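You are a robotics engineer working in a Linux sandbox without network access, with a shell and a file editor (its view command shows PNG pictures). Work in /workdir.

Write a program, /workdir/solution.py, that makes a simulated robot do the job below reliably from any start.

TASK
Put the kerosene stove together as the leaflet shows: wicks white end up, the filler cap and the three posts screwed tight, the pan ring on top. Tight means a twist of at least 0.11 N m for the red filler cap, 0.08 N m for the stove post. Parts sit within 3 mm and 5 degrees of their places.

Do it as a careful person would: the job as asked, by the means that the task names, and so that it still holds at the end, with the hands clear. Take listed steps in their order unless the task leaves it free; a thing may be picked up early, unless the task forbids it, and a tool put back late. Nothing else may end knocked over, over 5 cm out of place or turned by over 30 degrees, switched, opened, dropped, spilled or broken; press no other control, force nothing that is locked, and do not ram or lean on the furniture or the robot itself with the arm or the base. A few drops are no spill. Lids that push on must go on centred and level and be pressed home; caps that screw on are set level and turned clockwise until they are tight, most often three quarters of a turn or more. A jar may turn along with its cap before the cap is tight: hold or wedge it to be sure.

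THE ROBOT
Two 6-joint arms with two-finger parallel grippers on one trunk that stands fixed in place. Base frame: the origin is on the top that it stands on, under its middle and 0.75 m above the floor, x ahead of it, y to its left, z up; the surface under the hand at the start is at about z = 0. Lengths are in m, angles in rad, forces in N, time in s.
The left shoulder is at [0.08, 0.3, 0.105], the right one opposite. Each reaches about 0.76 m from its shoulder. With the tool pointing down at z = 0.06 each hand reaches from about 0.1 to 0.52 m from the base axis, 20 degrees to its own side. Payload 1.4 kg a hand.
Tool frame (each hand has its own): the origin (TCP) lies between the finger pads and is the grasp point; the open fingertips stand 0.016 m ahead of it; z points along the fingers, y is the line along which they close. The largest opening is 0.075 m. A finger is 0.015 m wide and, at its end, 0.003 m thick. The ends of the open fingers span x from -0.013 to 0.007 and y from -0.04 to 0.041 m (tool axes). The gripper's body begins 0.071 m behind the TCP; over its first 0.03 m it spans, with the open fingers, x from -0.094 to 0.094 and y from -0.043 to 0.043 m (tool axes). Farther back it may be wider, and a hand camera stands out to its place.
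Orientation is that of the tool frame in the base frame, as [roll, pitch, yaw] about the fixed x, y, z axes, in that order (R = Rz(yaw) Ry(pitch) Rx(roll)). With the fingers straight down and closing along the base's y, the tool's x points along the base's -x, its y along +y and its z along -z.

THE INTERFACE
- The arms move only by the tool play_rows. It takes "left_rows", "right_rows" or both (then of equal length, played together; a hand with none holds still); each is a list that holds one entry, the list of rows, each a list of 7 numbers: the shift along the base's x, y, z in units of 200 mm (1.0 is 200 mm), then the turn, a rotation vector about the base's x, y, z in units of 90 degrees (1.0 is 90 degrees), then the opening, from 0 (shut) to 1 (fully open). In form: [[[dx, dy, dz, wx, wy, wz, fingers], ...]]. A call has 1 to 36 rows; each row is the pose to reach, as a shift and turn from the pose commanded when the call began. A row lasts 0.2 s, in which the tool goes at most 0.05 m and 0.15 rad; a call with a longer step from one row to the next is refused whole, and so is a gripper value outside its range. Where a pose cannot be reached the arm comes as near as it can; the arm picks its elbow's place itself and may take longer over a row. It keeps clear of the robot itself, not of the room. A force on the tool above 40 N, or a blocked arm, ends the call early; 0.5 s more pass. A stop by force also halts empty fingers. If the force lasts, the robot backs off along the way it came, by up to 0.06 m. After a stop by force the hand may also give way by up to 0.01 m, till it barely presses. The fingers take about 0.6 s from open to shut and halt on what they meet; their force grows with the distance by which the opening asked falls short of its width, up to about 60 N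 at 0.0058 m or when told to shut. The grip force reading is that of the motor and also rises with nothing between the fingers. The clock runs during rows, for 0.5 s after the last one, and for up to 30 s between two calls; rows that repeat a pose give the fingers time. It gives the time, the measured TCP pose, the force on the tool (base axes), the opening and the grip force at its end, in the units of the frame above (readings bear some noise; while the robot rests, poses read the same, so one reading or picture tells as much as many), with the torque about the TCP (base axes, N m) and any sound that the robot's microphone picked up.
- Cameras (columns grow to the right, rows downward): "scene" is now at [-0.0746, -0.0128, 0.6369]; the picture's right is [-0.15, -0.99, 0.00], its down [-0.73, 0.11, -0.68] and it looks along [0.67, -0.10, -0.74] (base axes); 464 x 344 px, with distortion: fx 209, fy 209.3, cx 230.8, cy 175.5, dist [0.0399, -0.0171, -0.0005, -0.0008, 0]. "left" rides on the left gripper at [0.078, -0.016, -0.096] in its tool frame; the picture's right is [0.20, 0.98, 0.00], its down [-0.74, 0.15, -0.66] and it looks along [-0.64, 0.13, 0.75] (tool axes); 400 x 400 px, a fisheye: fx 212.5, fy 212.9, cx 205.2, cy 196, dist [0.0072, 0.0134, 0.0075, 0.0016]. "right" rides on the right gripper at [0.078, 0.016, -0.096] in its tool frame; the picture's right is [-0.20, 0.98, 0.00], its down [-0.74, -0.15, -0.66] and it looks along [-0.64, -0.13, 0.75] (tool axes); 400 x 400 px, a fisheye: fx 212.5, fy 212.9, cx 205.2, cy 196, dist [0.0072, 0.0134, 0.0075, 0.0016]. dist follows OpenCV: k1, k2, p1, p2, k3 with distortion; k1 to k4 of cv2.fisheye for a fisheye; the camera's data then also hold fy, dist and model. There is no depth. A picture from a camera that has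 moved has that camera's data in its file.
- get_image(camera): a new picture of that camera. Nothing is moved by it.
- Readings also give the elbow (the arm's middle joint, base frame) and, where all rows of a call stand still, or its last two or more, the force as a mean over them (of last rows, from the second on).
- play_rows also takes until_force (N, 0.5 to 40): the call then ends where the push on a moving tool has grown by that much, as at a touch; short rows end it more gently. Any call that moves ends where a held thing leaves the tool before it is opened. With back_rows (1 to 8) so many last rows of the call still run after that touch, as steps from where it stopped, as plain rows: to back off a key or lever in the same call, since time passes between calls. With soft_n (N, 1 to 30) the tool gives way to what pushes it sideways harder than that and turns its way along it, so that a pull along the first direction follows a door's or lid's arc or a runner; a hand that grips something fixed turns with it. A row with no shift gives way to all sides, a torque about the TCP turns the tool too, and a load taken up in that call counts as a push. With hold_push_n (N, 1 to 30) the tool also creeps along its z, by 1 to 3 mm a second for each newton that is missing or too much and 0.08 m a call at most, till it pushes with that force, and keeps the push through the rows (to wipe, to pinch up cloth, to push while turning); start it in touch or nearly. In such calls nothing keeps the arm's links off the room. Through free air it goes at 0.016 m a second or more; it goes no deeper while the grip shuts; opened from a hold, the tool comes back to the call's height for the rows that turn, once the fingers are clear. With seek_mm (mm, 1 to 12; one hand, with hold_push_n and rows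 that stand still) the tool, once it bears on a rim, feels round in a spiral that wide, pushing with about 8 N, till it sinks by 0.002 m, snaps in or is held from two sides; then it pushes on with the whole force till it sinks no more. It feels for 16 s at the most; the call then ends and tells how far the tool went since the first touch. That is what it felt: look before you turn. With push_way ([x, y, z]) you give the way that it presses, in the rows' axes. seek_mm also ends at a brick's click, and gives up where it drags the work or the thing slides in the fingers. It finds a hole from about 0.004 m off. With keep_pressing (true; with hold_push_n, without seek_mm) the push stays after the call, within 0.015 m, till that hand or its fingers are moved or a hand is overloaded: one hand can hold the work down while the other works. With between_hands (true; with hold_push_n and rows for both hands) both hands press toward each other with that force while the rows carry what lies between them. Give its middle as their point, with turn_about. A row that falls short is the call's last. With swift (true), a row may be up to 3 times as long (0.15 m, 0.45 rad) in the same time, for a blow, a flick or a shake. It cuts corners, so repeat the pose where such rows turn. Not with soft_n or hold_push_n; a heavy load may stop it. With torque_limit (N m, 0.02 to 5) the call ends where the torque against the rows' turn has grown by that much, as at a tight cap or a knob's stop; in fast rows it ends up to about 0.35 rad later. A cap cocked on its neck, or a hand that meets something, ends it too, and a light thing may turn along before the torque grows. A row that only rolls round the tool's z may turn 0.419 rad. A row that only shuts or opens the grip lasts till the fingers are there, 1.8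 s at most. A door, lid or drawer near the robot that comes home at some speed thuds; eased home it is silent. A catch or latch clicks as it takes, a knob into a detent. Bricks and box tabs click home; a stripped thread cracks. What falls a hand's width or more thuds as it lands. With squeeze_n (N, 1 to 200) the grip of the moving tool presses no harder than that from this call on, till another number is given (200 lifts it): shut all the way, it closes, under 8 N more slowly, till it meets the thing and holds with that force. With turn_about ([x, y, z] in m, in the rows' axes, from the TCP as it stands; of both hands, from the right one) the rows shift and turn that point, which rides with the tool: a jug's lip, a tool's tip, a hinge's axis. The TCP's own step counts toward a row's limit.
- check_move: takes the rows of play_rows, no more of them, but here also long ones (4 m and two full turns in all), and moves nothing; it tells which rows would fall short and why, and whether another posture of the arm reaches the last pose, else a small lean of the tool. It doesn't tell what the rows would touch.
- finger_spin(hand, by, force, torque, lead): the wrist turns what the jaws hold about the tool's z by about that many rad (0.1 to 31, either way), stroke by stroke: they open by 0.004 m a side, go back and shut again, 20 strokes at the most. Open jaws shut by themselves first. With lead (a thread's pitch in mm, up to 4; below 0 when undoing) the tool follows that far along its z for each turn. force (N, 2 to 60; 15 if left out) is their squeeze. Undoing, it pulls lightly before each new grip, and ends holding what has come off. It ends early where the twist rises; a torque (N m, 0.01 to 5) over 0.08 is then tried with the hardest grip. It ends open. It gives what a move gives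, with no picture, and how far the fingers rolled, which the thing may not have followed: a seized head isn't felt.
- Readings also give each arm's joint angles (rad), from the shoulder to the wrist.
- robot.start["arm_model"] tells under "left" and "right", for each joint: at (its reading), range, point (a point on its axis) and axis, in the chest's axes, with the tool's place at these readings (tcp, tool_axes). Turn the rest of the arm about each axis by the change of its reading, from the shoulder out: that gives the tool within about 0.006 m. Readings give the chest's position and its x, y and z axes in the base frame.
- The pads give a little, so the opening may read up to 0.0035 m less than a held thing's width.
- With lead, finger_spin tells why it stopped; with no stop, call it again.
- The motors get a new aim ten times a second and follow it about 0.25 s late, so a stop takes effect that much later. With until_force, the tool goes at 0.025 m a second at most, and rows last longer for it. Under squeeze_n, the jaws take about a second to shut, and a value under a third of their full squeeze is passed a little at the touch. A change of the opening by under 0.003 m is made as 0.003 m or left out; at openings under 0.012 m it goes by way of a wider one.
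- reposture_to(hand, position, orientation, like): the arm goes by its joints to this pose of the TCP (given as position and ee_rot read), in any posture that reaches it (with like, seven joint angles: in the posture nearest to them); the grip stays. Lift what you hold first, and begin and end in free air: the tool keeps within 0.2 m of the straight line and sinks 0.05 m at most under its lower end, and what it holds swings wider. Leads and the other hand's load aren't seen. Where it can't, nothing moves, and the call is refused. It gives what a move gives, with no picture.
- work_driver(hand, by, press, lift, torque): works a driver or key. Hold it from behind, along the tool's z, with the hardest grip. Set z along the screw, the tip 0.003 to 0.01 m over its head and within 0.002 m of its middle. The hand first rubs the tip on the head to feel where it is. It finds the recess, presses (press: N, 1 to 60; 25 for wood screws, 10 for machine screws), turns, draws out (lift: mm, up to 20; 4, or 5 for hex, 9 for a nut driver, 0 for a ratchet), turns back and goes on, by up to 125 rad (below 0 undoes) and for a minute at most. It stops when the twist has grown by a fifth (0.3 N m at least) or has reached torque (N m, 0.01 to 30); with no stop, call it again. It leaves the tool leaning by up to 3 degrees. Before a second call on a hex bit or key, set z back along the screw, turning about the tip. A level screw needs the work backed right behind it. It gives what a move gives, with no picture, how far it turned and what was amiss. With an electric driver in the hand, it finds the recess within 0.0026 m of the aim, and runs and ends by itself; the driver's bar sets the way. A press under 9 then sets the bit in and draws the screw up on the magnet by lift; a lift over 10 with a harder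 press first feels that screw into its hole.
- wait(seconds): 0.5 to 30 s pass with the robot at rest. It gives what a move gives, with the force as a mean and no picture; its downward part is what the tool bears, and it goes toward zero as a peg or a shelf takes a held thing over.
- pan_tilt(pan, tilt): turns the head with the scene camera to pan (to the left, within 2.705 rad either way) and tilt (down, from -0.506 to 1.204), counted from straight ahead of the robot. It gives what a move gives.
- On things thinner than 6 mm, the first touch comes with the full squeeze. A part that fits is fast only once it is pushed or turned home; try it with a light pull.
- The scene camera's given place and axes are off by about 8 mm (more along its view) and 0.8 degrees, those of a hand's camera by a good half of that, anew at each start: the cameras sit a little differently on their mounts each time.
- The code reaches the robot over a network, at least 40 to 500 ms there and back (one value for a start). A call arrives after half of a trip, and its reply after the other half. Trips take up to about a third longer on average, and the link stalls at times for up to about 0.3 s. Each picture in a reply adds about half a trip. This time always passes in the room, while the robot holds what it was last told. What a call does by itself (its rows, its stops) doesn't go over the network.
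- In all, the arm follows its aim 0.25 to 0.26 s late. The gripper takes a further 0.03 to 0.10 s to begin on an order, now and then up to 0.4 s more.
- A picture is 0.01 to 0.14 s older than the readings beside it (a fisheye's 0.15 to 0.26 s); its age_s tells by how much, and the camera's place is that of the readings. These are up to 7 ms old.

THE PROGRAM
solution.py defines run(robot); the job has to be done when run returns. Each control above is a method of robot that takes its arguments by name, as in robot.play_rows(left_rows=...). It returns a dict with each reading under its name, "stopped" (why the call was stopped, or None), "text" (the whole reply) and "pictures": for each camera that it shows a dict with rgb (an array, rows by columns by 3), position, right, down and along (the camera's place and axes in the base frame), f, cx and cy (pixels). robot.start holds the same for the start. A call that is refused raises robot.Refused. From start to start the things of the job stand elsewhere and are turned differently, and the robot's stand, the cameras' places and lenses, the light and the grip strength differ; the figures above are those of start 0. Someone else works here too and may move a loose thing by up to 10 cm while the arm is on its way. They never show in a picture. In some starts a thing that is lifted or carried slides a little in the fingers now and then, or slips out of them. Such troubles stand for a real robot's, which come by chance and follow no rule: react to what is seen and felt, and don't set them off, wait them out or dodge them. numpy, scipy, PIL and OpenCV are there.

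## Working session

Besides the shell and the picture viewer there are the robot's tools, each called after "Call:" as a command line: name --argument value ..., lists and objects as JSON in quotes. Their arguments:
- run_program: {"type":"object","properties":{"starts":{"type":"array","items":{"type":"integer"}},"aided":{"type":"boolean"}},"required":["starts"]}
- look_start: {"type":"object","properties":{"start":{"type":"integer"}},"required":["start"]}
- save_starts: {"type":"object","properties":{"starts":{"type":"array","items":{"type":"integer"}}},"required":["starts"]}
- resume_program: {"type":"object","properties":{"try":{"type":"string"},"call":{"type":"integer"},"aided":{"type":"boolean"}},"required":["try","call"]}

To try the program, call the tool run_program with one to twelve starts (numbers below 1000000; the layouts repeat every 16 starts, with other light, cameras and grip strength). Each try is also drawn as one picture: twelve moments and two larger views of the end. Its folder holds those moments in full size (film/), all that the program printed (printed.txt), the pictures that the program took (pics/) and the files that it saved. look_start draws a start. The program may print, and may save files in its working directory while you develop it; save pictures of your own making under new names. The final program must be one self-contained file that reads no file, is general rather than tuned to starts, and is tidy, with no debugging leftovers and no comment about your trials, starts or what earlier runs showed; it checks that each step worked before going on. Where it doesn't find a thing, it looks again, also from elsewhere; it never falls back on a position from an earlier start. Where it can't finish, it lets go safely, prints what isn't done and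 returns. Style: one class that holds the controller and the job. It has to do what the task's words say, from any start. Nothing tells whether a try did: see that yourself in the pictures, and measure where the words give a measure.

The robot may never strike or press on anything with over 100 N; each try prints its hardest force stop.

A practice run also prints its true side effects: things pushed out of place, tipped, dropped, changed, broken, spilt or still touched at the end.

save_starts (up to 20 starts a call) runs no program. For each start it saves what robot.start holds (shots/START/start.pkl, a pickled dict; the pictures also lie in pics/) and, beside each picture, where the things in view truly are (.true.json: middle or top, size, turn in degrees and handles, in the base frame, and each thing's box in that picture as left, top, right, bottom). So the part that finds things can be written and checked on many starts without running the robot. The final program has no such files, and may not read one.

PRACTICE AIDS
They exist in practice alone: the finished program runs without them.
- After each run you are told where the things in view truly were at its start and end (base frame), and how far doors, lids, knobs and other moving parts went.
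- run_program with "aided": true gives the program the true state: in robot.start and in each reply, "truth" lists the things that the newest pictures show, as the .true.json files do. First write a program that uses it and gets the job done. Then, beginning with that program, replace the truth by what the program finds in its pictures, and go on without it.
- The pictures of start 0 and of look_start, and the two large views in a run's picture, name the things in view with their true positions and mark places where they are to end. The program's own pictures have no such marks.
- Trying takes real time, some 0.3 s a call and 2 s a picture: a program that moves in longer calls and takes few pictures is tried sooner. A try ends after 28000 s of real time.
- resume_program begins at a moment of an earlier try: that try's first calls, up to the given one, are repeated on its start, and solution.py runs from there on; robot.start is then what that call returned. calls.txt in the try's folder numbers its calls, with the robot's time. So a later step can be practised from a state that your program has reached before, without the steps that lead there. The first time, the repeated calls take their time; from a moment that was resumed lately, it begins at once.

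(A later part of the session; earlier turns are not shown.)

```bash
cd /workdir && cat src/i_hand.py
```

```text
    # Handling parts

    def ease(self, arm, poses, heights, gap, ignore=None):
        """How well the hand can take each of the poses and come down to it: clear of things and of its joints' limits."""
        q, margin = joints_for(arm, raised(poses[..., None, :, :], np.array(heights)))
        room = np.full(margin.shape, -1.0)
        room[margin > 0] = self.room(arm, q[margin > 0], hand_balls(arm, gap), ignore)
        room, margin, roll = room.min(-1), margin.min(-1), np.abs(q[..., 5]).max(-1)
        return (np.minimum(room / 0.015, 1) + 2 * np.minimum(room / 0.004 - 1, 0) - 0.1 * roll ** 2
                + np.minimum(margin, 0.3) + 4 * np.minimum(margin - 0.2, 0) + 20 * np.minimum(margin - 0.08, 0))

    def plan(self, arm, body, site):
        """The best way for an arm to take a part and to put it at its site: the grip, and how both are turned."""
        hold = HOLDS[body.kind]
        turns = yawed(np.arange(0, 2 * np.pi - 0.01, SYMMETRY.get(body.kind, 10 * DEG)))
        sites = site @ (turns if body.kind == "ring" else yawed(np.arange(36) * 10 * DEG))
        if body.kind == "ring":
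            spots = [(polar(0.058, FINS[0], hold.height), FINS[0] + flip) for flip in (0, np.pi)]
        else:
            spots = [([0, side * hold.wall, hold.height], 0.0) for side in ((-1, 1) if hold.wall else (0,))]
        options = []
        for pitch in hold.pitches:
            for place, heading in spots:
                grip = pointing(place, heading, pitch) @ make_pose(-PINCH)
                taking = self.ease(arm, body.pose @ turns @ grip, (0, 0.04), hold.opening, body)
                putting = self.ease(arm, self.tank.pose @ sites @ grip, (hold.rest, hold.entry + 0.01, hold.over), hold.release, body)
                sweep = 0
                if hold.thread:
                    turning = self.ease(arm, self.tank.pose @ sites @ grip, (hold.seat, hold.rest), hold.release, body)
                    wide, short = [np.min([np.roll(turning, k) for k in range(-n, n + 1)], 0) for n in (6, 3)]
                    putting, sweep = np.minimum(putting, np.maximum(wide, short - 0.8)), (wide > short - 0.8) * 60 + 60
                best = putting.argmax()
                score = min(taking.max(), putting[best]) + 0.2 * (taking.max() + putting[best]) + min(2 * arm.side * spot(body.pose)[1], 0.2)
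                options.append(Data(score=score, arm=arm, body=body, grip=grip, turn=turns[taking.argmax()], site=sites[best],
                                    sweep=np.broadcast_to(sweep, len(sites))[best] * DEG, screwed=False))
        return max(options, key=lambda option: option.score)

    def pick(self, plan):
        """Grips a loose part."""
        arm, body, hold = plan.arm, plan.body, HOLDS[plan.body.kind]
        body.pose = body.pose @ plan.turn
        arm.opening = hold.opening
        self.make_way(arm, body.pose @ plan.grip)
        self.travel(arm, raised(body.pose @ plan.grip, 0.04))
        view = self.look(arm)
        track(body, [view], self.world(), spread(0.0018, 0.001, rise=0.0005, yaw=0.03 * (body.kind in SYMMETRY)))
        if certainty(body, [view], self.world()) < CERTAIN:
            self.forget(body)
            raise RuntimeError(f"the {hold.name} isn't where it was")
        body.origin, goal = body.pose, body.pose @ plan.grip
        self.glide(arm, raised(goal, 0.002), 0.5)
        self.settle(arm, goal, PINCH, 0.0018)
        self.set_fingers(arm, 0.0, squeeze_n=hold.squeeze)
        self.forget(body)
        if not self.grips(arm, body):
            raise RuntimeError(f"the {arm.hand} hand missed the {hold.name}")
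        slip = move_between(inverse(plan.grip), inverse(tool_pose(arm)) @ body.pose)
        arm.held, arm.grip = body, moved(inverse(plan.grip), slip * [1, 0, 1, 0, 1, 0])

    def lift_clear(self, arm):
        """Raises the held part off the board, out of the rack or off the stove."""
        foot = within(self.tank.pose, spot(tool_pose(arm) @ arm.grip))
        level = HOLDS[arm.held.kind].over if np.hypot(*foot[:2]) < 0.12 else spot(arm.held.origin)[2] - BOARD_LEVEL + 0.045
        self.lift(arm, max(level - foot[2], 0.005))

    def goal(self, arm, site, level):
        """The tool's pose that brings the held part's foot to a level over its site."""
        return self.tank.pose @ raised(site, level) @ inverse(arm.grip)

    def dip(self, arm, q, depth):
        """The joint angles that lower the part by the shoulder alone, which keeps it in line better than all joints do."""
        pose, pivots, axes = true_chain(arm, q)
        return q - AXES[1] * depth / jacobian(spot(pose @ arm.grip), pivots, axes)[2, 1]

    def line_up(self, arm, site, backdrops):
        """Brings the held part to where a dip takes it into its guide."""
        hold = HOLDS[arm.held.kind]
        for _ in range(4):
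            self.find_held(arm, *backdrops)
            height = np.clip(within(self.tank.pose, spot(arm.held.pose))[2] - hold.entry, hold.hover - 0.006, hold.hover)
            goal = tool_pose(arm, self.dip(arm, joints_for(arm, self.goal(arm, site, hold.entry), arm.q)[0], -height))
            miss = np.linalg.norm(move_between(arm.held.pose, goal @ arm.grip) * [1, 1, 0.5, 0.05, 0.05, 0.02])
            if miss > 0.006:
                self.glide(arm, goal, 0.3)
            self.settle(arm, goal, spot(arm.grip), hold.play, hold.levers)
            if miss < 0.002 + hold.play:
                return

    def put(self, plan):
        """Brings the held part to its site and lowers it onto its guide."""
        arm, body, site, hold = plan.arm, plan.body, plan.site, HOLDS[plan.body.kind]
        stops = joints_for(arm, np.array([self.goal(arm, site, level) for level in (hold.entry, hold.over)]))[0]
        self.watch(self.other(arm), plan, stops)
        behind = self.see_stove(self.other(arm))
        self.follow_stove([behind])
        self.travel(arm, self.goal(arm, site, hold.over))
        body.pose = tool_pose(arm) @ arm.grip
        before = self.see_stove(arm)
        if not (before.sure or self.see_stove(self.other(arm)).sure):
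            raise RuntimeError("the stove isn't where it was")
        if hold.over > hold.entry + 0.04:
            before.pose = eye_pose(arm)
            track(body, [before], self.world(), self.grip_spread(arm))
            arm.grip = inverse(tool_pose(arm)) @ body.pose
        body.turned, depth = 0.0, hold.entry - hold.rest
        for attempt in range(4):
            aside = moved(site, np.r_[polar(0.0008 * (attempt > 1), 2.1 * attempt), 0, 0, 0])
            self.glide(arm, self.goal(arm, aside, hold.entry + hold.hover), 0.5)
            self.line_up(arm, aside, (before, behind))
            height = within(self.tank.pose, spot(tool_pose(arm) @ arm.grip))[2] - hold.entry
            self.follow(arm, np.array([arm.q, self.dip(arm, arm.q, height + 0.006)]), 0.15, free=False)
            self.glide(arm, self.goal(arm, aside, hold.rest - 0.003), 0.3, free=False)
            self.find_held(arm, before, behind)
            miss = move_between(raised(site, hold.entry), inverse(self.tank.pose) @ body.pose)
            if -miss[2] > max(0.4 * depth, depth - 0.008) and np.hypot(*miss[:2]) < 0.007:
                return
        raise RuntimeError(f"the {hold.name} won't go on")

    def let_go(self, arm, opening):
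        arm.held = None
        self.set_fingers(arm, opening)
        self.lift(arm, 0.04)
        arm.bias = np.eye(4)

    def set_down(self, arm):
        """Puts the held part back where it was taken from."""
        body, arm.bias = arm.held, np.eye(4)
        goal = body.origin @ inverse(arm.grip)
        self.make_way(arm, goal)
        self.travel(arm, raised(goal, 0.04))
        self.glide(arm, raised(goal, 0.001), 0.4)
        body.pose = body.origin
        self.loose.append(body)
        self.let_go(arm, HOLDS[body.kind].opening)

    def swing(self, plan, end, pace, **options):
        """Swings the hand round a screwed part's axis, to an angle from the middle of its sweep; tells how far it went."""
        def angle():
            return yaw_of(inverse(self.tank.pose @ plan.site) @ tool_pose(plan.arm) @ plan.arm.grip)

        hold, start = HOLDS[plan.body.kind], angle()
        level = np.interp(plan.body.turned, [0, hold.thread], [hold.rest, hold.seat])
        goals = self.goal(plan.arm, plan.site @ yawed(np.linspace(start, end, 16)), level)
        self.trace(plan.arm, goals, pace, free=False, **options)
        return start - angle()

    def stroke(self, plan, sweep, pace, **options):
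        """Turns a part clockwise, with a new grip unless it has just been set on; tells how far the hand went."""
        arm, body, hold = plan.arm, plan.body, HOLDS[plan.body.kind]
        if body.turned:
            arm.opening = hold.release
            self.swing(plan, sweep / 2, 3.2, swift=True)
        arm.opening = 0.0
        angle = self.swing(plan, -sweep / 2, pace, **options)
        body.turned += max(angle, 0.05)
        if not self.grips(arm, body):
            raise RuntimeError(f"the {arm.hand} hand has lost its grip on the {hold.name}")
        return angle

    def screw(self, plan):
        """Runs a part down its thread with a light grip, and turns it on with a firm one until the twist rises.

        Joint friction can mimic that rise, above all as a stroke sets out. So two short strokes without a limit follow,
        in which the firm grip slides round the tight part.
        """
        body, hold = plan.body, HOLDS[plan.body.kind]
        self.park(self.other(plan.arm))
        plan.arm.held = None
        self.loose.append(body)
        while body.turned + plan.sweep < hold.thread - 10 * DEG:
            self.stroke(plan, plan.sweep, 2.4, swift=True, squeeze_n=15)
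        while body.turned < hold.thread + hold.slippage:
            angle = self.stroke(plan, plan.sweep if body.turned < hold.thread else 60 * DEG, 1.2, squeeze_n=30, torque_limit=TIGHT)
            if "torque" in str(self.reply["stopped"]):
                self.stroke(plan, hold.slippage / 6, 1.2, squeeze_n=30)
                if angle > 10 * DEG:
                    break
        self.stroke(plan, hold.slippage / 6, 1.2, squeeze_n=30)
        plan.screwed = True
```

```bash
cd /workdir && cat src/j_job.py src/f_parts.py
```

```text
    # The job

    def forget(self, body):
        self.loose = [other for other in self.loose if other is not body]

    def lacks(self, kind):
        bodies = self.world() + [arm.held for arm in self.arms if arm.held]
        return sum(body.kind == kind for body in bodies) < sum(step[0] == kind for step in STEPS)

    def near(self, place, site, distance):
        return np.hypot(*within(self.tank.pose @ site, place)[:2]) < distance

    def check_seat(self, plan):
        """Looks for a part at its site. It counts as fitted if it sits right, and as loose if it is there otherwise."""
        body, hold = plan.body, HOLDS[plan.body.kind]
        self.forget(body)
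        seat = body.pose = self.tank.pose @ raised(plan.site, hold.seat)
        views = [self.see_stove(arm, body) for arm in self.arms]
        track(body, views, self.world(), spread(0.0012, 0.012, rise=0.003, yaw=0.2 * (body.kind == "post")))
        miss = move_between(seat, body.pose)
        if certainty(body, views, self.world()) < CERTAIN:
            print(f"the {hold.name} isn't at its site")
            return False
        lean = np.hypot(*miss[3:5])
        faults = miss[2] > 0.003, miss[2] + lean * body.shape.radius > 0.005, lean > 4 * DEG, np.hypot(*miss[:2]) > 0.007
        if any(faults) or (hold.thread and not plan.screwed):
            print(f"the {hold.name} isn't home")
            body.turned *= not plan.screwed
            self.loose.append(body)
            return False
        body.pose = moved(seat, miss * ([0, 0, 0, 0, 0, 1] if hold.thread else [1, 1, 1, 0, 0, 0]))
        self.fitted.append(body)
        self.follow_stove(views)
        return True

    def choose(self, kind, site, last_seen):
        """The best plan for the next part of a kind; one that is at the site already comes first."""
        found = self.look_for(kind, last_seen) if self.lacks(kind) else []
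        bodies = [body for body in self.loose if body.kind == kind]
        if not bodies:
            raise RuntimeError(f"no {HOLDS[kind].name} is to be found")
        there = [body for body in bodies if self.near(spot(body.pose), site, 0.015)]
        plan = max((self.plan(arm, body, site) for arm in self.arms for body in there or found or bodies), key=lambda plan: plan.score)
        plan.on_thread = bool(there and HOLDS[kind].thread)
        if plan.on_thread:
            plan.body.pose, plan.turn = self.tank.pose @ raised(plan.site, within(self.tank.pose, spot(plan.body.pose))[2]), np.eye(4)
        return plan

    def back_off(self, plan):
        """Gets clear after a mishap and makes sure of where the stove is."""
        arm = plan.arm
        if arm.held:
            self.lift_clear(arm)
        elif arm.opening == 0 or spot(tool_pose(arm))[2] < 0.2:
            self.let_go(arm, max(arm.opening, HOLDS[plan.body.kind].release))
        arm.bias = np.eye(4)
        self.find_stove()

    def mount(self, kind, site):
        """Fetches a part of a kind and fits it at its site, with a few tries."""
        hold, plan, last_seen = HOLDS[kind], None, spot(self.tank.pose)
        for attempt in range(7):
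            try:
                if plan:
                    last_seen = spot(tool_pose(plan.arm))
                    self.back_off(plan)
                    if attempt in (2, 4) and plan.arm.held:
                        self.set_down(plan.arm)
                    if self.lacks(kind) and self.near(last_seen, site, 0.09):
                        self.watch(plan.arm, plan, self.other(plan.arm).q[None])
                        if self.check_seat(plan):
                            return
                if not (plan and plan.arm.held):
                    plan = self.choose(kind, site, last_seen)
                    self.pick(plan)
                    if not plan.on_thread:
                        self.lift_clear(plan.arm)
                if not plan.on_thread:
                    self.put(plan)
                if hold.thread:
                    self.screw(plan)
                self.let_go(plan.arm, hold.release)
                if self.check_seat(plan):
                    return
            except (RuntimeError, self.robot.Refused) as trouble:
                print(trouble)
        raise RuntimeError(f"the {hold.name} can't be fitted")

    def withdraw(self, arm):
        """Leaves a hand empty and clear of the stove."""
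        for attempt in range(3):
            try:
                if attempt:
                    self.lift(arm, 0.02)
                if arm.held:
                    self.set_down(arm)
                elif arm.opening == 0:
                    self.let_go(arm, arm.gap + 0.012)
                return self.park(arm)
            except (RuntimeError, self.robot.Refused) as trouble:
                print(trouble)

    def build(self):
        """Does the leaflet's steps in their order, and says which are left if one of them fails."""
        try:
            self.survey(self.learn_arms())
            for kind, place in STEPS:
                self.mount(kind, make_pose(place * [1, 1, 0]))
        except (RuntimeError, self.robot.Refused) as trouble:
            print(f"Stopped: {trouble}. Not fitted:", ", ".join(HOLDS[kind].name for kind, _ in STEPS[len(self.fitted):]))
        else:
            print("The stove is assembled.")
        for arm in self.arms if self.tank else ():
            self.withdraw(arm)


def run(robot):
    StoveBuilder(robot).build()


# Where the hands look from at first: degrees aside of the tank, then the rest of StoveBuilder.posture's arguments.
LOOKOUTS = [(0, 0.27, 0.25, 27, 0, 0), (-14, 0.34, 0.27, 35, 30, 0), (0, 0.37, 0.21, 22, 0, -30),
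            (14, 0.40, 0.26, 33, -25, 25), (38, 0.36, 0.22, 25, -35, 0), (45, 0.22, 0.20, 15, -20, 0)]
# Where they look from for a missing thing: degrees outward of straight ahead, reach, height and pitch.
SEARCH_POSTS = [(aside, *rest) for aside in (-55, -30, -5, 20) for rest in ((0.19, 0.19, 12), (0.26, 0.25, 27), (0.35, 0.22, 24))]
# The point between the fingertips that holds things, in the tool frame.
PINCH = np.array([-0.003, 0, 0.008])
# The twist that cap and posts are given, in N m: well over what the task asks for.
TIGHT = 0.18


def way_of_holding(name, height, width, opening, pitches, levels, play, wall=0.0, turns=(0, 0), squeeze=35,
                   levers=(0.01, 0.003), hover=0.011):
    """How a part is held and put in its place.

    It is pinched at a height, on its axis or on its wall. The levels are those of its foot above the board: where it
    is brought to, where it meets its guide, where the hand stops lowering it and where it is seated. It hovers over its
    guide while it is lined up, and the levers tell how much a lean and a turn count against its play. The turns are
    those of its thread, and those that the fingers may lose on the way.
    """
    over, entry, rest, seat = levels
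    return Data(name=name, height=height, width=width, opening=opening, release=(width + opening) / 2, play=play, wall=wall,
                pitches=np.array(pitches) * DEG, over=over, entry=entry, rest=rest, seat=seat, squeeze=squeeze, levers=levers,
                hover=hover, thread=turns[0] * 2 * np.pi, slippage=turns[1] * 2 * np.pi)


HOLDS = {
    "cap": way_of_holding("filler cap", 0.013, 0.029, 0.048, (20, 26, 32), (0.1, 0.072, 0.066, 0.06), 0.0008, turns=(3, 1)),
    "wick": way_of_holding("wick", 0.046, 0.009, 0.027, (20, 25, 30), (0.128, 0.1, 0.08, 0.06), 0.0006),
    "narrow": way_of_holding("narrow sleeve", 0.074, 0.055, 0.073, (22, 28, 34), (0.145, 0.109, 0.1, 0.1), 0.0012),
    "wide": way_of_holding("wide sleeve", 0.076, 0.0028, 0.022, (34, 39, 45), (0.2, 0.107, 0.1, 0.1), 0.0012, wall=0.048,
                           levers=(0.025, 0.003), hover=0.013),
    "spreader": way_of_holding("flame spreader", 0.021, 0.0145, 0.032, (22, 28, 34), (0.215, 0.185, 0.178, 0.178), 0.001),
    "post": way_of_holding("post", 0.124, 0.015, 0.040, (28, 35, 42, 50), (0.105, 0.0765, 0.069, 0.0636), 0.0007, turns=(4, 0.4)),
    "shield": way_of_holding("heat shield", 0.086, 0.003, 0.022, (42, 46, 50), (0.228, 0.107, 0.1, 0.1), 0.0012, wall=0.0605,
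                             levers=(0.03, 0.003), hover=0.013),
    "ring": way_of_holding("pan ring", 0.014, 0.004, 0.024, (34, 40, 46, 52), (0.243, 0.2156, 0.2017, 0.2017), 0.0007, squeeze=60,
                           levers=(0.037, 0.066), hover=0.018),
}
# The leaflet's steps: each part and its place on the tank.
STEPS = ([("cap", NECK)] + [("wick", WICK_HOLES[i]) for i in (5, 0, 4, 1, 3, 2)]
         + [(kind, np.zeros(3)) for kind in ("narrow", "wide", "spreader")]
         + [("post", stud) for stud in STUDS] + [(kind, np.zeros(3)) for kind in ("shield", "ring")])
```

```bash
cd /workdir && cat src/h_look.py
```

```text
    # Looking

    def look(self, arm):
        """A picture from a hand's camera, with both hands masked."""
        view = make_view(self.robot.get_image(camera=arm.hand)["pictures"][arm.hand])
        view.pose, view.arm, view.q = eye_pose(arm), arm, arm.q
        for each in self.arms:
            for corners in hand_pieces(each):
                cover(view, corners)
        return view

    def learn_arms(self):
        """Finds the tank, then measures each arm's errors from pictures of it; returns those pictures."""
        self.tank = find_tank(make_view(self.robot.start["pictures"]["scene"]))
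        for arm in self.arms:
            now = tool_pose(arm)
            self.glide(arm, pointing(spot(now) + 0.1 * UP, self.bearing(arm, spot(now)), 25 * DEG), 0.7)
        if self.tank is None:
            raise RuntimeError("the tank isn't in sight")
        views = []
        for arm in self.arms:
            arm.opening = FULL_GAP
            for aside, *posture in LOOKOUTS:
                heading = self.bearing(arm, spot(self.tank.pose)) + arm.side * aside * DEG
                self.travel(arm, self.posture(arm, heading, *posture))
                view = self.look(arm)
                views.append(view)
                if register(view, [self.tank], [], (4 if arm.sightings else 9) * DEG):
                    arm.sightings.append((arm.q, view.pose, view.doubt))
                    calibrate(arm)
            if len(arm.sightings) < 4:
                raise RuntimeError(f"the {arm.hand} camera doesn't make out the tank")
        for view in views:
            view.pose = eye_pose(view.arm, view.q)
        return views

    def add_loose(self, bodies):
        self.loose += bodies
        self.loose += [make_body("rack", raised(body.pose, -RACK_LEVEL)) for body in bodies if body.kind == "wick"]

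    def survey(self, views):
        for kind in ("ring", "shield", "wide", "narrow", "spreader", "post", "cap", "wick"):
            self.add_loose(find_parts(kind, sum(step[0] == kind for step in STEPS), views, self.world()))

    def look_round(self, place):
        """Yields more and more pictures of the board, first from where a place is seen best."""
        posts = [(arm, self.posture(arm, arm.side * aside * DEG, *rest)) for arm in self.arms for aside, *rest in SEARCH_POSTS]
        posts.sort(key=lambda post: np.linalg.norm((placed(post[1], np.array([-0.06, 0, 0.1])) - place)[:2]))
        views = []
        for arm, pose in posts[:14]:
            if not arm.held and self.room(arm, joints_for(arm, pose)[0], hand_balls(arm, FULL_GAP)) > 0.02:
                arm.opening = FULL_GAP
                self.make_way(arm, pose)
                self.travel(arm, pose)
                views.append(self.look(arm))
                yield views

    def look_for(self, kind, place):
        """Searches the board for a part that isn't where it was; returns a list of what it found."""
        for views in self.look_round(place):
            found = find_parts(kind, 1, views, self.world()) if len(views) in (2, 4, 7, 11) else []
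            if found:
                self.add_loose(found)
                return found
        return []

    def watch(self, arm, plan, other_q):
        """Brings a free hand's camera to where it sees a part's site from the side, across the other camera's view."""
        focus = placed(self.tank.pose, spot(plan.site) + HOLDS[plan.body.kind].entry * UP)
        turns, backs, ups, pitches = grid((AXES[0], 60, 15), (AXES[1], 0.045, 0.03), (AXES[2], 0.06, 0.03), (AXES[3], 15, 10))[:, :4].T
        headings = self.bearing(arm, focus) + turns * DEG
        poses = pointing(focus + polar(-0.12 - backs, headings, 0.08 + ups), headings, (35 + pitches) * DEG)
        poses = np.concatenate([tool_pose(arm)[None], poses])
        q, margin = joints_for(arm, poses)
        eyes = eye_pose(arm, q)
        sight = focus - spot(eyes)
        local = (sight[:, None] @ poses[:, :3, :3])[:, 0]
        crossing = np.abs(np.cross(unit(sight * [1, 1, 0]), unit((focus - spot(eye_pose(self.other(arm), other_q[0]))) * [1, 1, 0]))[:, 2])
        score = (crossing - 6 * np.linalg.norm(sight, axis=1) + np.minimum(0.5 * unit(-sight)[:, 2], 0.3)
                 - 0.1 * np.maximum(np.abs(np.arctan2(-local[:, 0], local[:, 2]) / DEG - 16) - 9, 0)
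                 - 0.1 * np.maximum(np.abs(np.arctan2(local[:, 1], local[:, 2]) / DEG) - 25, 0) - 10 * np.maximum(0.15 - margin, 0))
        score[0] += 0.3
        best = np.argsort(-score)[:150]
        local = self.balls(arm, FULL_GAP)
        score = score[best] - 100 * np.maximum(0.02 - np.min([self.elbow_room(arm, q[best], local, each) for each in other_q], 0), 0)
        round_focus = focus + polar(0.012, np.arange(8) * np.pi / 4, 0.003)
        score -= [2 * hidden(round_focus, eye, self.world()).mean() for eye in spot(eyes[best])]
        if best[score.argmax()] > 0:
            arm.opening = FULL_GAP
            self.make_way(arm, poses[best[score.argmax()]], 0.025)
            self.travel(arm, poses[best[score.argmax()]])

    def see_stove(self, arm, part=None, span=1.5 * DEG):
        """A picture from a hand whose camera's pose is corrected by the stove's outline, of which a part may hide some."""
        view = self.look(arm)
        marks, screens = [self.tank], [body for body in [part] + [each.held for each in self.arms] if body]
        for body in self.fitted:
            vague = body.kind == "wick" or body.kind == "post" and distance_to([body], spot(view.pose)[None]) < 0.06
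            (screens if vague else marks).append(body)
        view.sure = register(view, marks, self.loose + [make_body(body.kind, body.pose, 0.003) for body in screens], span)
        if not view.sure:
            view.pose, view.doubt = eye_pose(arm), spread(0.003, 0.004)
        return view

    def shift_stove(self, pose):
        """Takes the tank, with all that is fitted to it, to stand at a new place and yaw."""
        change = yawed(yaw_of(pose), np.r_[spot(pose)[:2], BOARD_LEVEL]) @ inverse(self.tank.pose)
        for body in [self.tank] + self.fitted:
            body.pose = change @ body.pose

    def follow_stove(self, views):
        """Takes up the stove's creep, as far as corrected pictures show it."""
        poses = [eye_pose(view.arm, view.q) @ inverse(view.pose) @ self.tank.pose for view in views if view.sure]
        self.shift_stove(moved(self.tank.pose, np.sum([move_between(self.tank.pose, pose) for pose in poses + [self.tank.pose]], 0) / (len(poses) + 0.5)))

    def find_stove(self):
        """Finds the stove anew with the scene camera, from behind both hands."""
        for arm in self.arms:
            self.park(arm)
        views = [self.see_stove(arm) for arm in self.arms]
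        if not any(view.sure for view in views):
            tank = find_tank(make_view(self.robot.get_image(camera="scene")["pictures"]["scene"]), yaw_of(self.tank.pose), 45 * DEG)
            if tank is None:
                raise RuntimeError("the tank isn't in sight")
            self.shift_stove(tank.pose)
            views = [self.see_stove(arm, span=4 * DEG) for arm in self.arms]
        self.follow_stove(views)

    def grip_spread(self, arm):
        """The covariance of a held part's pose: it slides and swings between the fingers more easily than across them."""
        tool, hold = tool_pose(arm), HOLDS[arm.held.kind]
        lever = spot(arm.held.pose) - placed(tool, PINCH)
        shifts = np.pad(tool[:3, :3].T, ((0, 0), (0, 3))) * [[0.0018], [0.0012], [0.0018]]
        swings = np.c_[np.cross(tool[:3, :3].T, lever), tool[:3, :3].T] * [[0.006 + 0.2 * hold.wall], [0.02], [0.006 + 0.2 * hold.wall]]
        return shifts.T @ shifts + swings.T @ swings

    def find_held(self, arm, before, behind):
        """Measures the hand and its part beside the stove, with both hands' cameras.

        The part's edges are those that its own hand's camera had before too, and that the other didn't have behind it.
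        """
        body = arm.held
        body.pose = tool_pose(arm) @ arm.grip
        own, side = self.see_stove(arm), self.see_stove(self.other(arm))
        if not (own.sure or side.sure):
            raise RuntimeError("the stove isn't where it was")
        arm.bias = own.pose @ inverse(eye_pose(arm)) @ arm.bias
        own.grain = own.grain * (0.35 + 0.65 * shared_edges(own, before))
        side.grain = side.grain * (1 - 0.8 * shared_edges(side, behind))
        body.pose = tool_pose(arm) @ arm.grip
        carry = AXES.copy()
        carry[:3, 3:] = np.cross(spot(own.pose) - spot(body.pose), np.eye(3)).T
        hand_spread = 2 * carry @ own.doubt @ carry.T
        track(body, [own, side], self.world(), self.grip_spread(arm))
        arm.grip = inverse(tool_pose(arm)) @ body.pose
        if side.sure:
            track(body, [side], self.world(), hand_spread)
            arm.bias = body.pose @ inverse(tool_pose(arm) @ arm.grip) @ arm.bias
        return own, side
```

```bash
cd /workdir && cat src/a_geom.py src/b_shapes.py
```

```text
"""Assembles the kerosene stove in the leaflet's order, guided by outlines matched in the cameras' pictures."""
from types import SimpleNamespace as Data

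import cv2
import numpy as np
from scipy.linalg import block_diag
from scipy.optimize import least_squares
from scipy.spatial.distance import cdist
from scipy.spatial.transform import Rotation

DEG = np.pi / 180
UP = np.array([0.0, 0.0, 1.0])
AXES = np.eye(6)


# Poses are 4 x 4 matrices. A move is a shift followed by a rotation vector, both in the base's axes.

def unit(v):
    return v / (np.linalg.norm(v, axis=-1, keepdims=True) + 1e-12)


def polar(radius, angle, z=0.0):
    return np.stack(np.broadcast_arrays(radius * np.cos(angle), radius * np.sin(angle), z), -1)


def turn(rotvec):
    rotvec = np.array(rotvec, float)
    return Rotation.from_rotvec(rotvec.reshape(-1, 3)).as_matrix().reshape(rotvec.shape + (3,))


def make_pose(place=(0, 0, 0), rot=np.eye(3)):
    pose = np.zeros(np.broadcast_shapes(np.shape(place)[:-1], np.shape(rot)[:-2]) + (4, 4))
    pose[..., :3, :3], pose[..., :3, 3], pose[..., 3, 3] = rot, place, 1
    return pose


def yawed(angle, place=(0, 0, 0)):
    return make_pose(place, turn(np.multiply.outer(angle, UP)))


def pointing(place, heading, pitch):
    """The tool's pose with the fingers pointing down and leaning by the pitch toward the heading."""
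    return yawed(heading, place) @ make_pose(rot=turn(np.multiply.outer(np.pi - np.asarray(pitch), [0, 1, 0])))


def spot(pose):
    return pose[..., :3, 3]


def yaw_of(pose):
    return np.arctan2(pose[..., 1, 0], pose[..., 0, 0])


def inverse(pose):
    return np.linalg.inv(pose)


def placed(pose, points):
    return points @ np.swapaxes(pose[..., :3, :3], -1, -2) + (spot(pose) if pose.ndim == 2 else spot(pose)[..., None, :])


def within(pose, points):
    return (points - spot(pose)) @ pose[:3, :3]


def moved(pose, move):
    move = np.asarray(move, float)
    return make_pose(spot(pose) + move[..., :3], turn(move[..., 3:]) @ pose[..., :3, :3])


def raised(pose, height):
    return moved(pose, np.multiply.outer(height, AXES[2]))


def move_between(start, end):
    rot = end[..., :3, :3] @ np.swapaxes(start[..., :3, :3], -1, -2)
    rotvec = Rotation.from_matrix(rot.reshape(-1, 3, 3)).as_rotvec().reshape(rot.shape[:-1])
    return np.concatenate([spot(end) - spot(start), rotvec], -1)


def grid(*axes):
    """All sums of steps along the given axes; each is (a move, half range, step)."""
    moves = np.zeros((1, 6))
    for way, span, step in axes:
        n = int(round(span / step))
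        moves = (moves[:, None] + np.outer(np.arange(-n, n + 1) * step, way)).reshape(-1, 6)
    return moves


# Pictures

def camera_pose(picture):
    axes = np.array([picture["right"], picture["down"], picture["along"]], float).T
    return make_pose(picture["position"], Rotation.from_matrix(axes).as_matrix())


def make_view(picture):
    """A picture with its camera's pose, and maps of its edges (grain), its brass and what the robot leaves free."""
    rgb = np.asarray(picture["rgb"], np.float32)
    view = Data(pose=camera_pose(picture), rgb=rgb, smooth=cv2.GaussianBlur(rgb, (0, 0), 0.6),
                focal=np.array([picture["f"], picture["fy"]]), centre=np.array([picture["cx"], picture["cy"]]),
                dist=np.array(picture["dist"]), fisheye=picture["model"] == "fisheye")
    soft = np.sqrt(cv2.GaussianBlur(rgb, (0, 0), 0.8) + 8) * 20
    gx, gy = cv2.Sobel(soft, cv2.CV_32F, 1, 0) / 8, cv2.Sobel(soft, cv2.CV_32F, 0, 1) / 8
    xx, yy, xy = (gx * gx).sum(2), (gy * gy).sum(2), (gx * gy).sum(2)
    view.grain = np.dstack([xx - yy, 2 * xy]) / (xx + yy + 40)[..., None]
    yellow, blue = view.smooth[..., :2].min(2), view.smooth[..., 2]
    view.brass = np.clip(((yellow - blue) / (yellow + blue + 10) - 0.2) / 0.3, 0, 1)
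    view.free = np.zeros(rgb.shape[:2], np.uint8)
    view.free[3:-3, 3:-3] = 1
    if view.fisheye:
        v, u = np.indices(view.free.shape)
        view.free[np.hypot(u - view.centre[0], v - view.centre[1]) > 1.07 * view.focal[0]] = 0
    return view


def to_pixels(view, local):
    k = view.dist
    if view.fisheye:
        r = np.hypot(local[..., 0], local[..., 1]) + 1e-12
        t = np.minimum(np.arctan2(r, local[..., 2]), 1.7)
        s = t * t
        flat = local[..., :2] * (t * (1 + s * (k[0] + s * (k[1] + s * (k[2] + s * k[3])))) / r)[..., None]
    else:
        depth = np.maximum(local[..., 2], 0.45 * np.hypot(local[..., 0], local[..., 1]) + 1e-6)
        x, y = local[..., 0] / depth, local[..., 1] / depth
        s = x * x + y * y
        g = 1 + s * (k[0] + s * (k[1] + s * k[4]))
        flat = np.stack([x * g + 2 * k[2] * x * y + k[3] * (s + 2 * x * x),
                         y * g + k[2] * (s + 2 * y * y) + 2 * k[3] * x * y], -1)
    return flat * view.focal + view.centre


def project(view, points):
    return to_pixels(view, within(view.pose, points))


def sample(image, pixels, how=cv2.INTER_LINEAR):
    flat = np.asarray(pixels, np.float32).reshape(-1, 2)
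    padded = np.vstack([flat, np.zeros((1024 - len(flat) % 1024, 2), np.float32)]).reshape(-1, 1024, 2)
    values = cv2.remap(image, padded, None, how).reshape((-1,) + image.shape[2:])
    return values[:len(flat)].reshape(np.shape(pixels)[:-1] + image.shape[2:])


def in_sight(view, points):
    return sample(view.free, project(view, points), cv2.INTER_NEAREST) > 0


def cover(view, corners):
    """Marks what a convex piece of the robot hides in a picture."""
    local = within(view.pose, corners)
    local = local[unit(local)[:, 2] > 0.2]
    if len(local) > 2:
        cv2.fillConvexPoly(view.free, cv2.convexHull(np.round(to_pixels(view, local)).astype(np.int32)), 0)


# The parts. Each frame has its origin under the middle of the part and its z along the part's axis.

def drum(z0, z1, r0, r1=None, bore=(0, 0), at=(0, 0), edges="bts", solid=True):
    """An upright cone or tube; edges names those that show: bottom, top, sides, inner top (i), inner bottom (j)."""
    return Data(x=at[0], y=at[1], z0=z0, z1=z1, r0=r0, r1=r1 or r0, bore0=bore[0], bore1=bore[1], edges=edges, solid=solid)


def shape(drums, lines=()):
    solids = [[d.x, d.y, d.z0, d.z1, min(d.r0, d.r1), max(d.bore0, d.bore1) or -1] for d in drums if d.solid]
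    return Data(drums=drums, lines=lines, solids=np.array(solids).T,
                height=max(d.z1 for d in drums), radius=max(d.r0 for d in drums))


def fin_lines(angle):
    corners = [(0.045, 0.022), (0.104, 0.022), (0.104, 0.003)]
    side = polar(0.002, angle + np.pi / 2)
    return [(polar(a[0], angle, a[1]) + s * side, polar(b[0], angle, b[1]) + s * side)
            for a, b in zip(corners, corners[1:]) for s in (-1, 1)]


WICK_HOLES = polar(0.0365, np.arange(6) * 60 * DEG, 0.100)
STUDS = polar(0.090, np.arange(3) * 120 * DEG, 0.0636)
NECK = polar(0.097, np.pi, 0.072)
LEVER = -50 * DEG
FINS = np.array([60, 180, 300]) * DEG
HEXAGON = polar(0.00866, np.arange(7) * 60 * DEG)
SHAPES = {
    "tank": shape([drum(0, 0.056, 0.1183, edges="ts"), drum(0.056, 0.061, 0.085, edges=""),
                   drum(0.061, 0.097, 0.043, edges=""), drum(0.097, 0.100, 0.068, edges="t"),
                   drum(0.100, 0.107, 0.058, 0.056, bore=(0.0504, 0.0527), edges="btij"),
                   drum(0.100, 0.109, 0.0245, 0.0215, edges="bt"),
                   drum(0.060, 0.072, 0.0116, bore=(0.0086, 0.0086), at=NECK, edges="tis")]
                  + [drum(0.099, 0.100, 0.0056, at=p, edges="t", solid=False) for p in WICK_HOLES]
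                  + [drum(0.060, 0.0636, 0.010, at=p, edges="t") for p in STUDS]
                  + [drum(0.0636, 0.0765, 0.003, at=p, edges="ts") for p in STUDS]
                  + [drum(0.074, 0.088, 0.007, at=polar(r, LEVER), edges="") for r in (0.08, 0.093, 0.106, 0.118)]),
    "cap": shape([drum(0, 0.016, 0.015, 0.0147)]),
    "wick": shape([drum(0, 0.052, 0.0047, edges="bs"), drum(0.052, 0.060, 0.0042, edges="ts")]),
    "narrow": shape([drum(0, 0.0845, 0.0265, bore=(0.0253, 0.0253), edges="si"), drum(0, 0.0845, 0.0274, edges="bt", solid=False)]),
    "wide": shape([drum(0, 0.0846, 0.048, bore=(0.047, 0.047), edges="si"), drum(0, 0.0846, 0.0489, edges="bt", solid=False)]),
    "shield": shape([drum(0, 0.094, 0.0618, bore=(0.0592, 0.0592), edges="btsi")]),
    "spreader": shape([drum(0, 0.008, 0.024, edges=""), drum(0.008, 0.010, 0.0308, edges="t"),
                       drum(0.013, 0.025, 0.0068)]),
    "post": shape([drum(0, 0.138, 0.0075, edges=""), drum(0.138, 0.152, 0.0035, edges="s")],
                  [(corner, corner + 0.138 * UP) for corner in HEXAGON[:6]]
                  + [(a + z * UP, b + z * UP) for a, b in zip(HEXAGON, HEXAGON[1:]) for z in (0, 0.138)]),
    "ring": shape([drum(0, 0.003, 0.1043, bore=(0.0747, 0.0747), edges="t"), drum(0, 0.003, 0.0747, edges="t", solid=False)]
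                  + [drum(0, 0.003, 0.0042, at=p, edges="t", solid=False) for p in STUDS],
                  [line for angle in FINS for line in fin_lines(angle)]),
    "rack": shape([drum(0, 0.049, 0.022, edges="")]),
}


def make_body(kind, pose, halo=0.0):
    """A thing in its place; it hides what is behind it, and behind a halo round it."""
    return Data(kind=kind, shape=SHAPES[kind], pose=pose, halo=halo, turned=0.0)


def distance_to(bodies, points):
    """How far each point is from the nearest of the bodies; only distances under some 6 cm are exact."""
    least = np.full(len(points), 1.0)
    for body in bodies:
        local = within(body.pose, points)
        near = (np.hypot(local[:, 0], local[:, 1]) < body.shape.radius + 0.08) & (local[:, 2] < body.shape.height + 0.08)
        x, y, z0, z1, outer, bore = body.shape.solids[:, :, None]
        r, z = np.hypot(local[near, 0] - x, local[near, 1] - y), local[near, 2]
        a, b = np.maximum(r - outer, bore - r), np.maximum(z - z1, z0 - z)
        gap = np.hypot(np.maximum(a, 0), np.maximum(b, 0)) + np.minimum(np.maximum(a, b), 0)
        least[near] = np.minimum(least[near], gap.min(0))
    return least


def skin(kind):
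    """Points on a part's surface, each with a radius of nothing."""
    points = [polar(d.r0, np.linspace(0, 2 * np.pi, int(4 + d.r0 * 300), endpoint=False), z) for d in SHAPES[kind].drums
              if d.solid for z in np.linspace(d.z0, d.z1, int(2 + (d.z1 - d.z0) / 0.04))]
    return np.pad(np.vstack(points), ((0, 0), (0, 1)))
```

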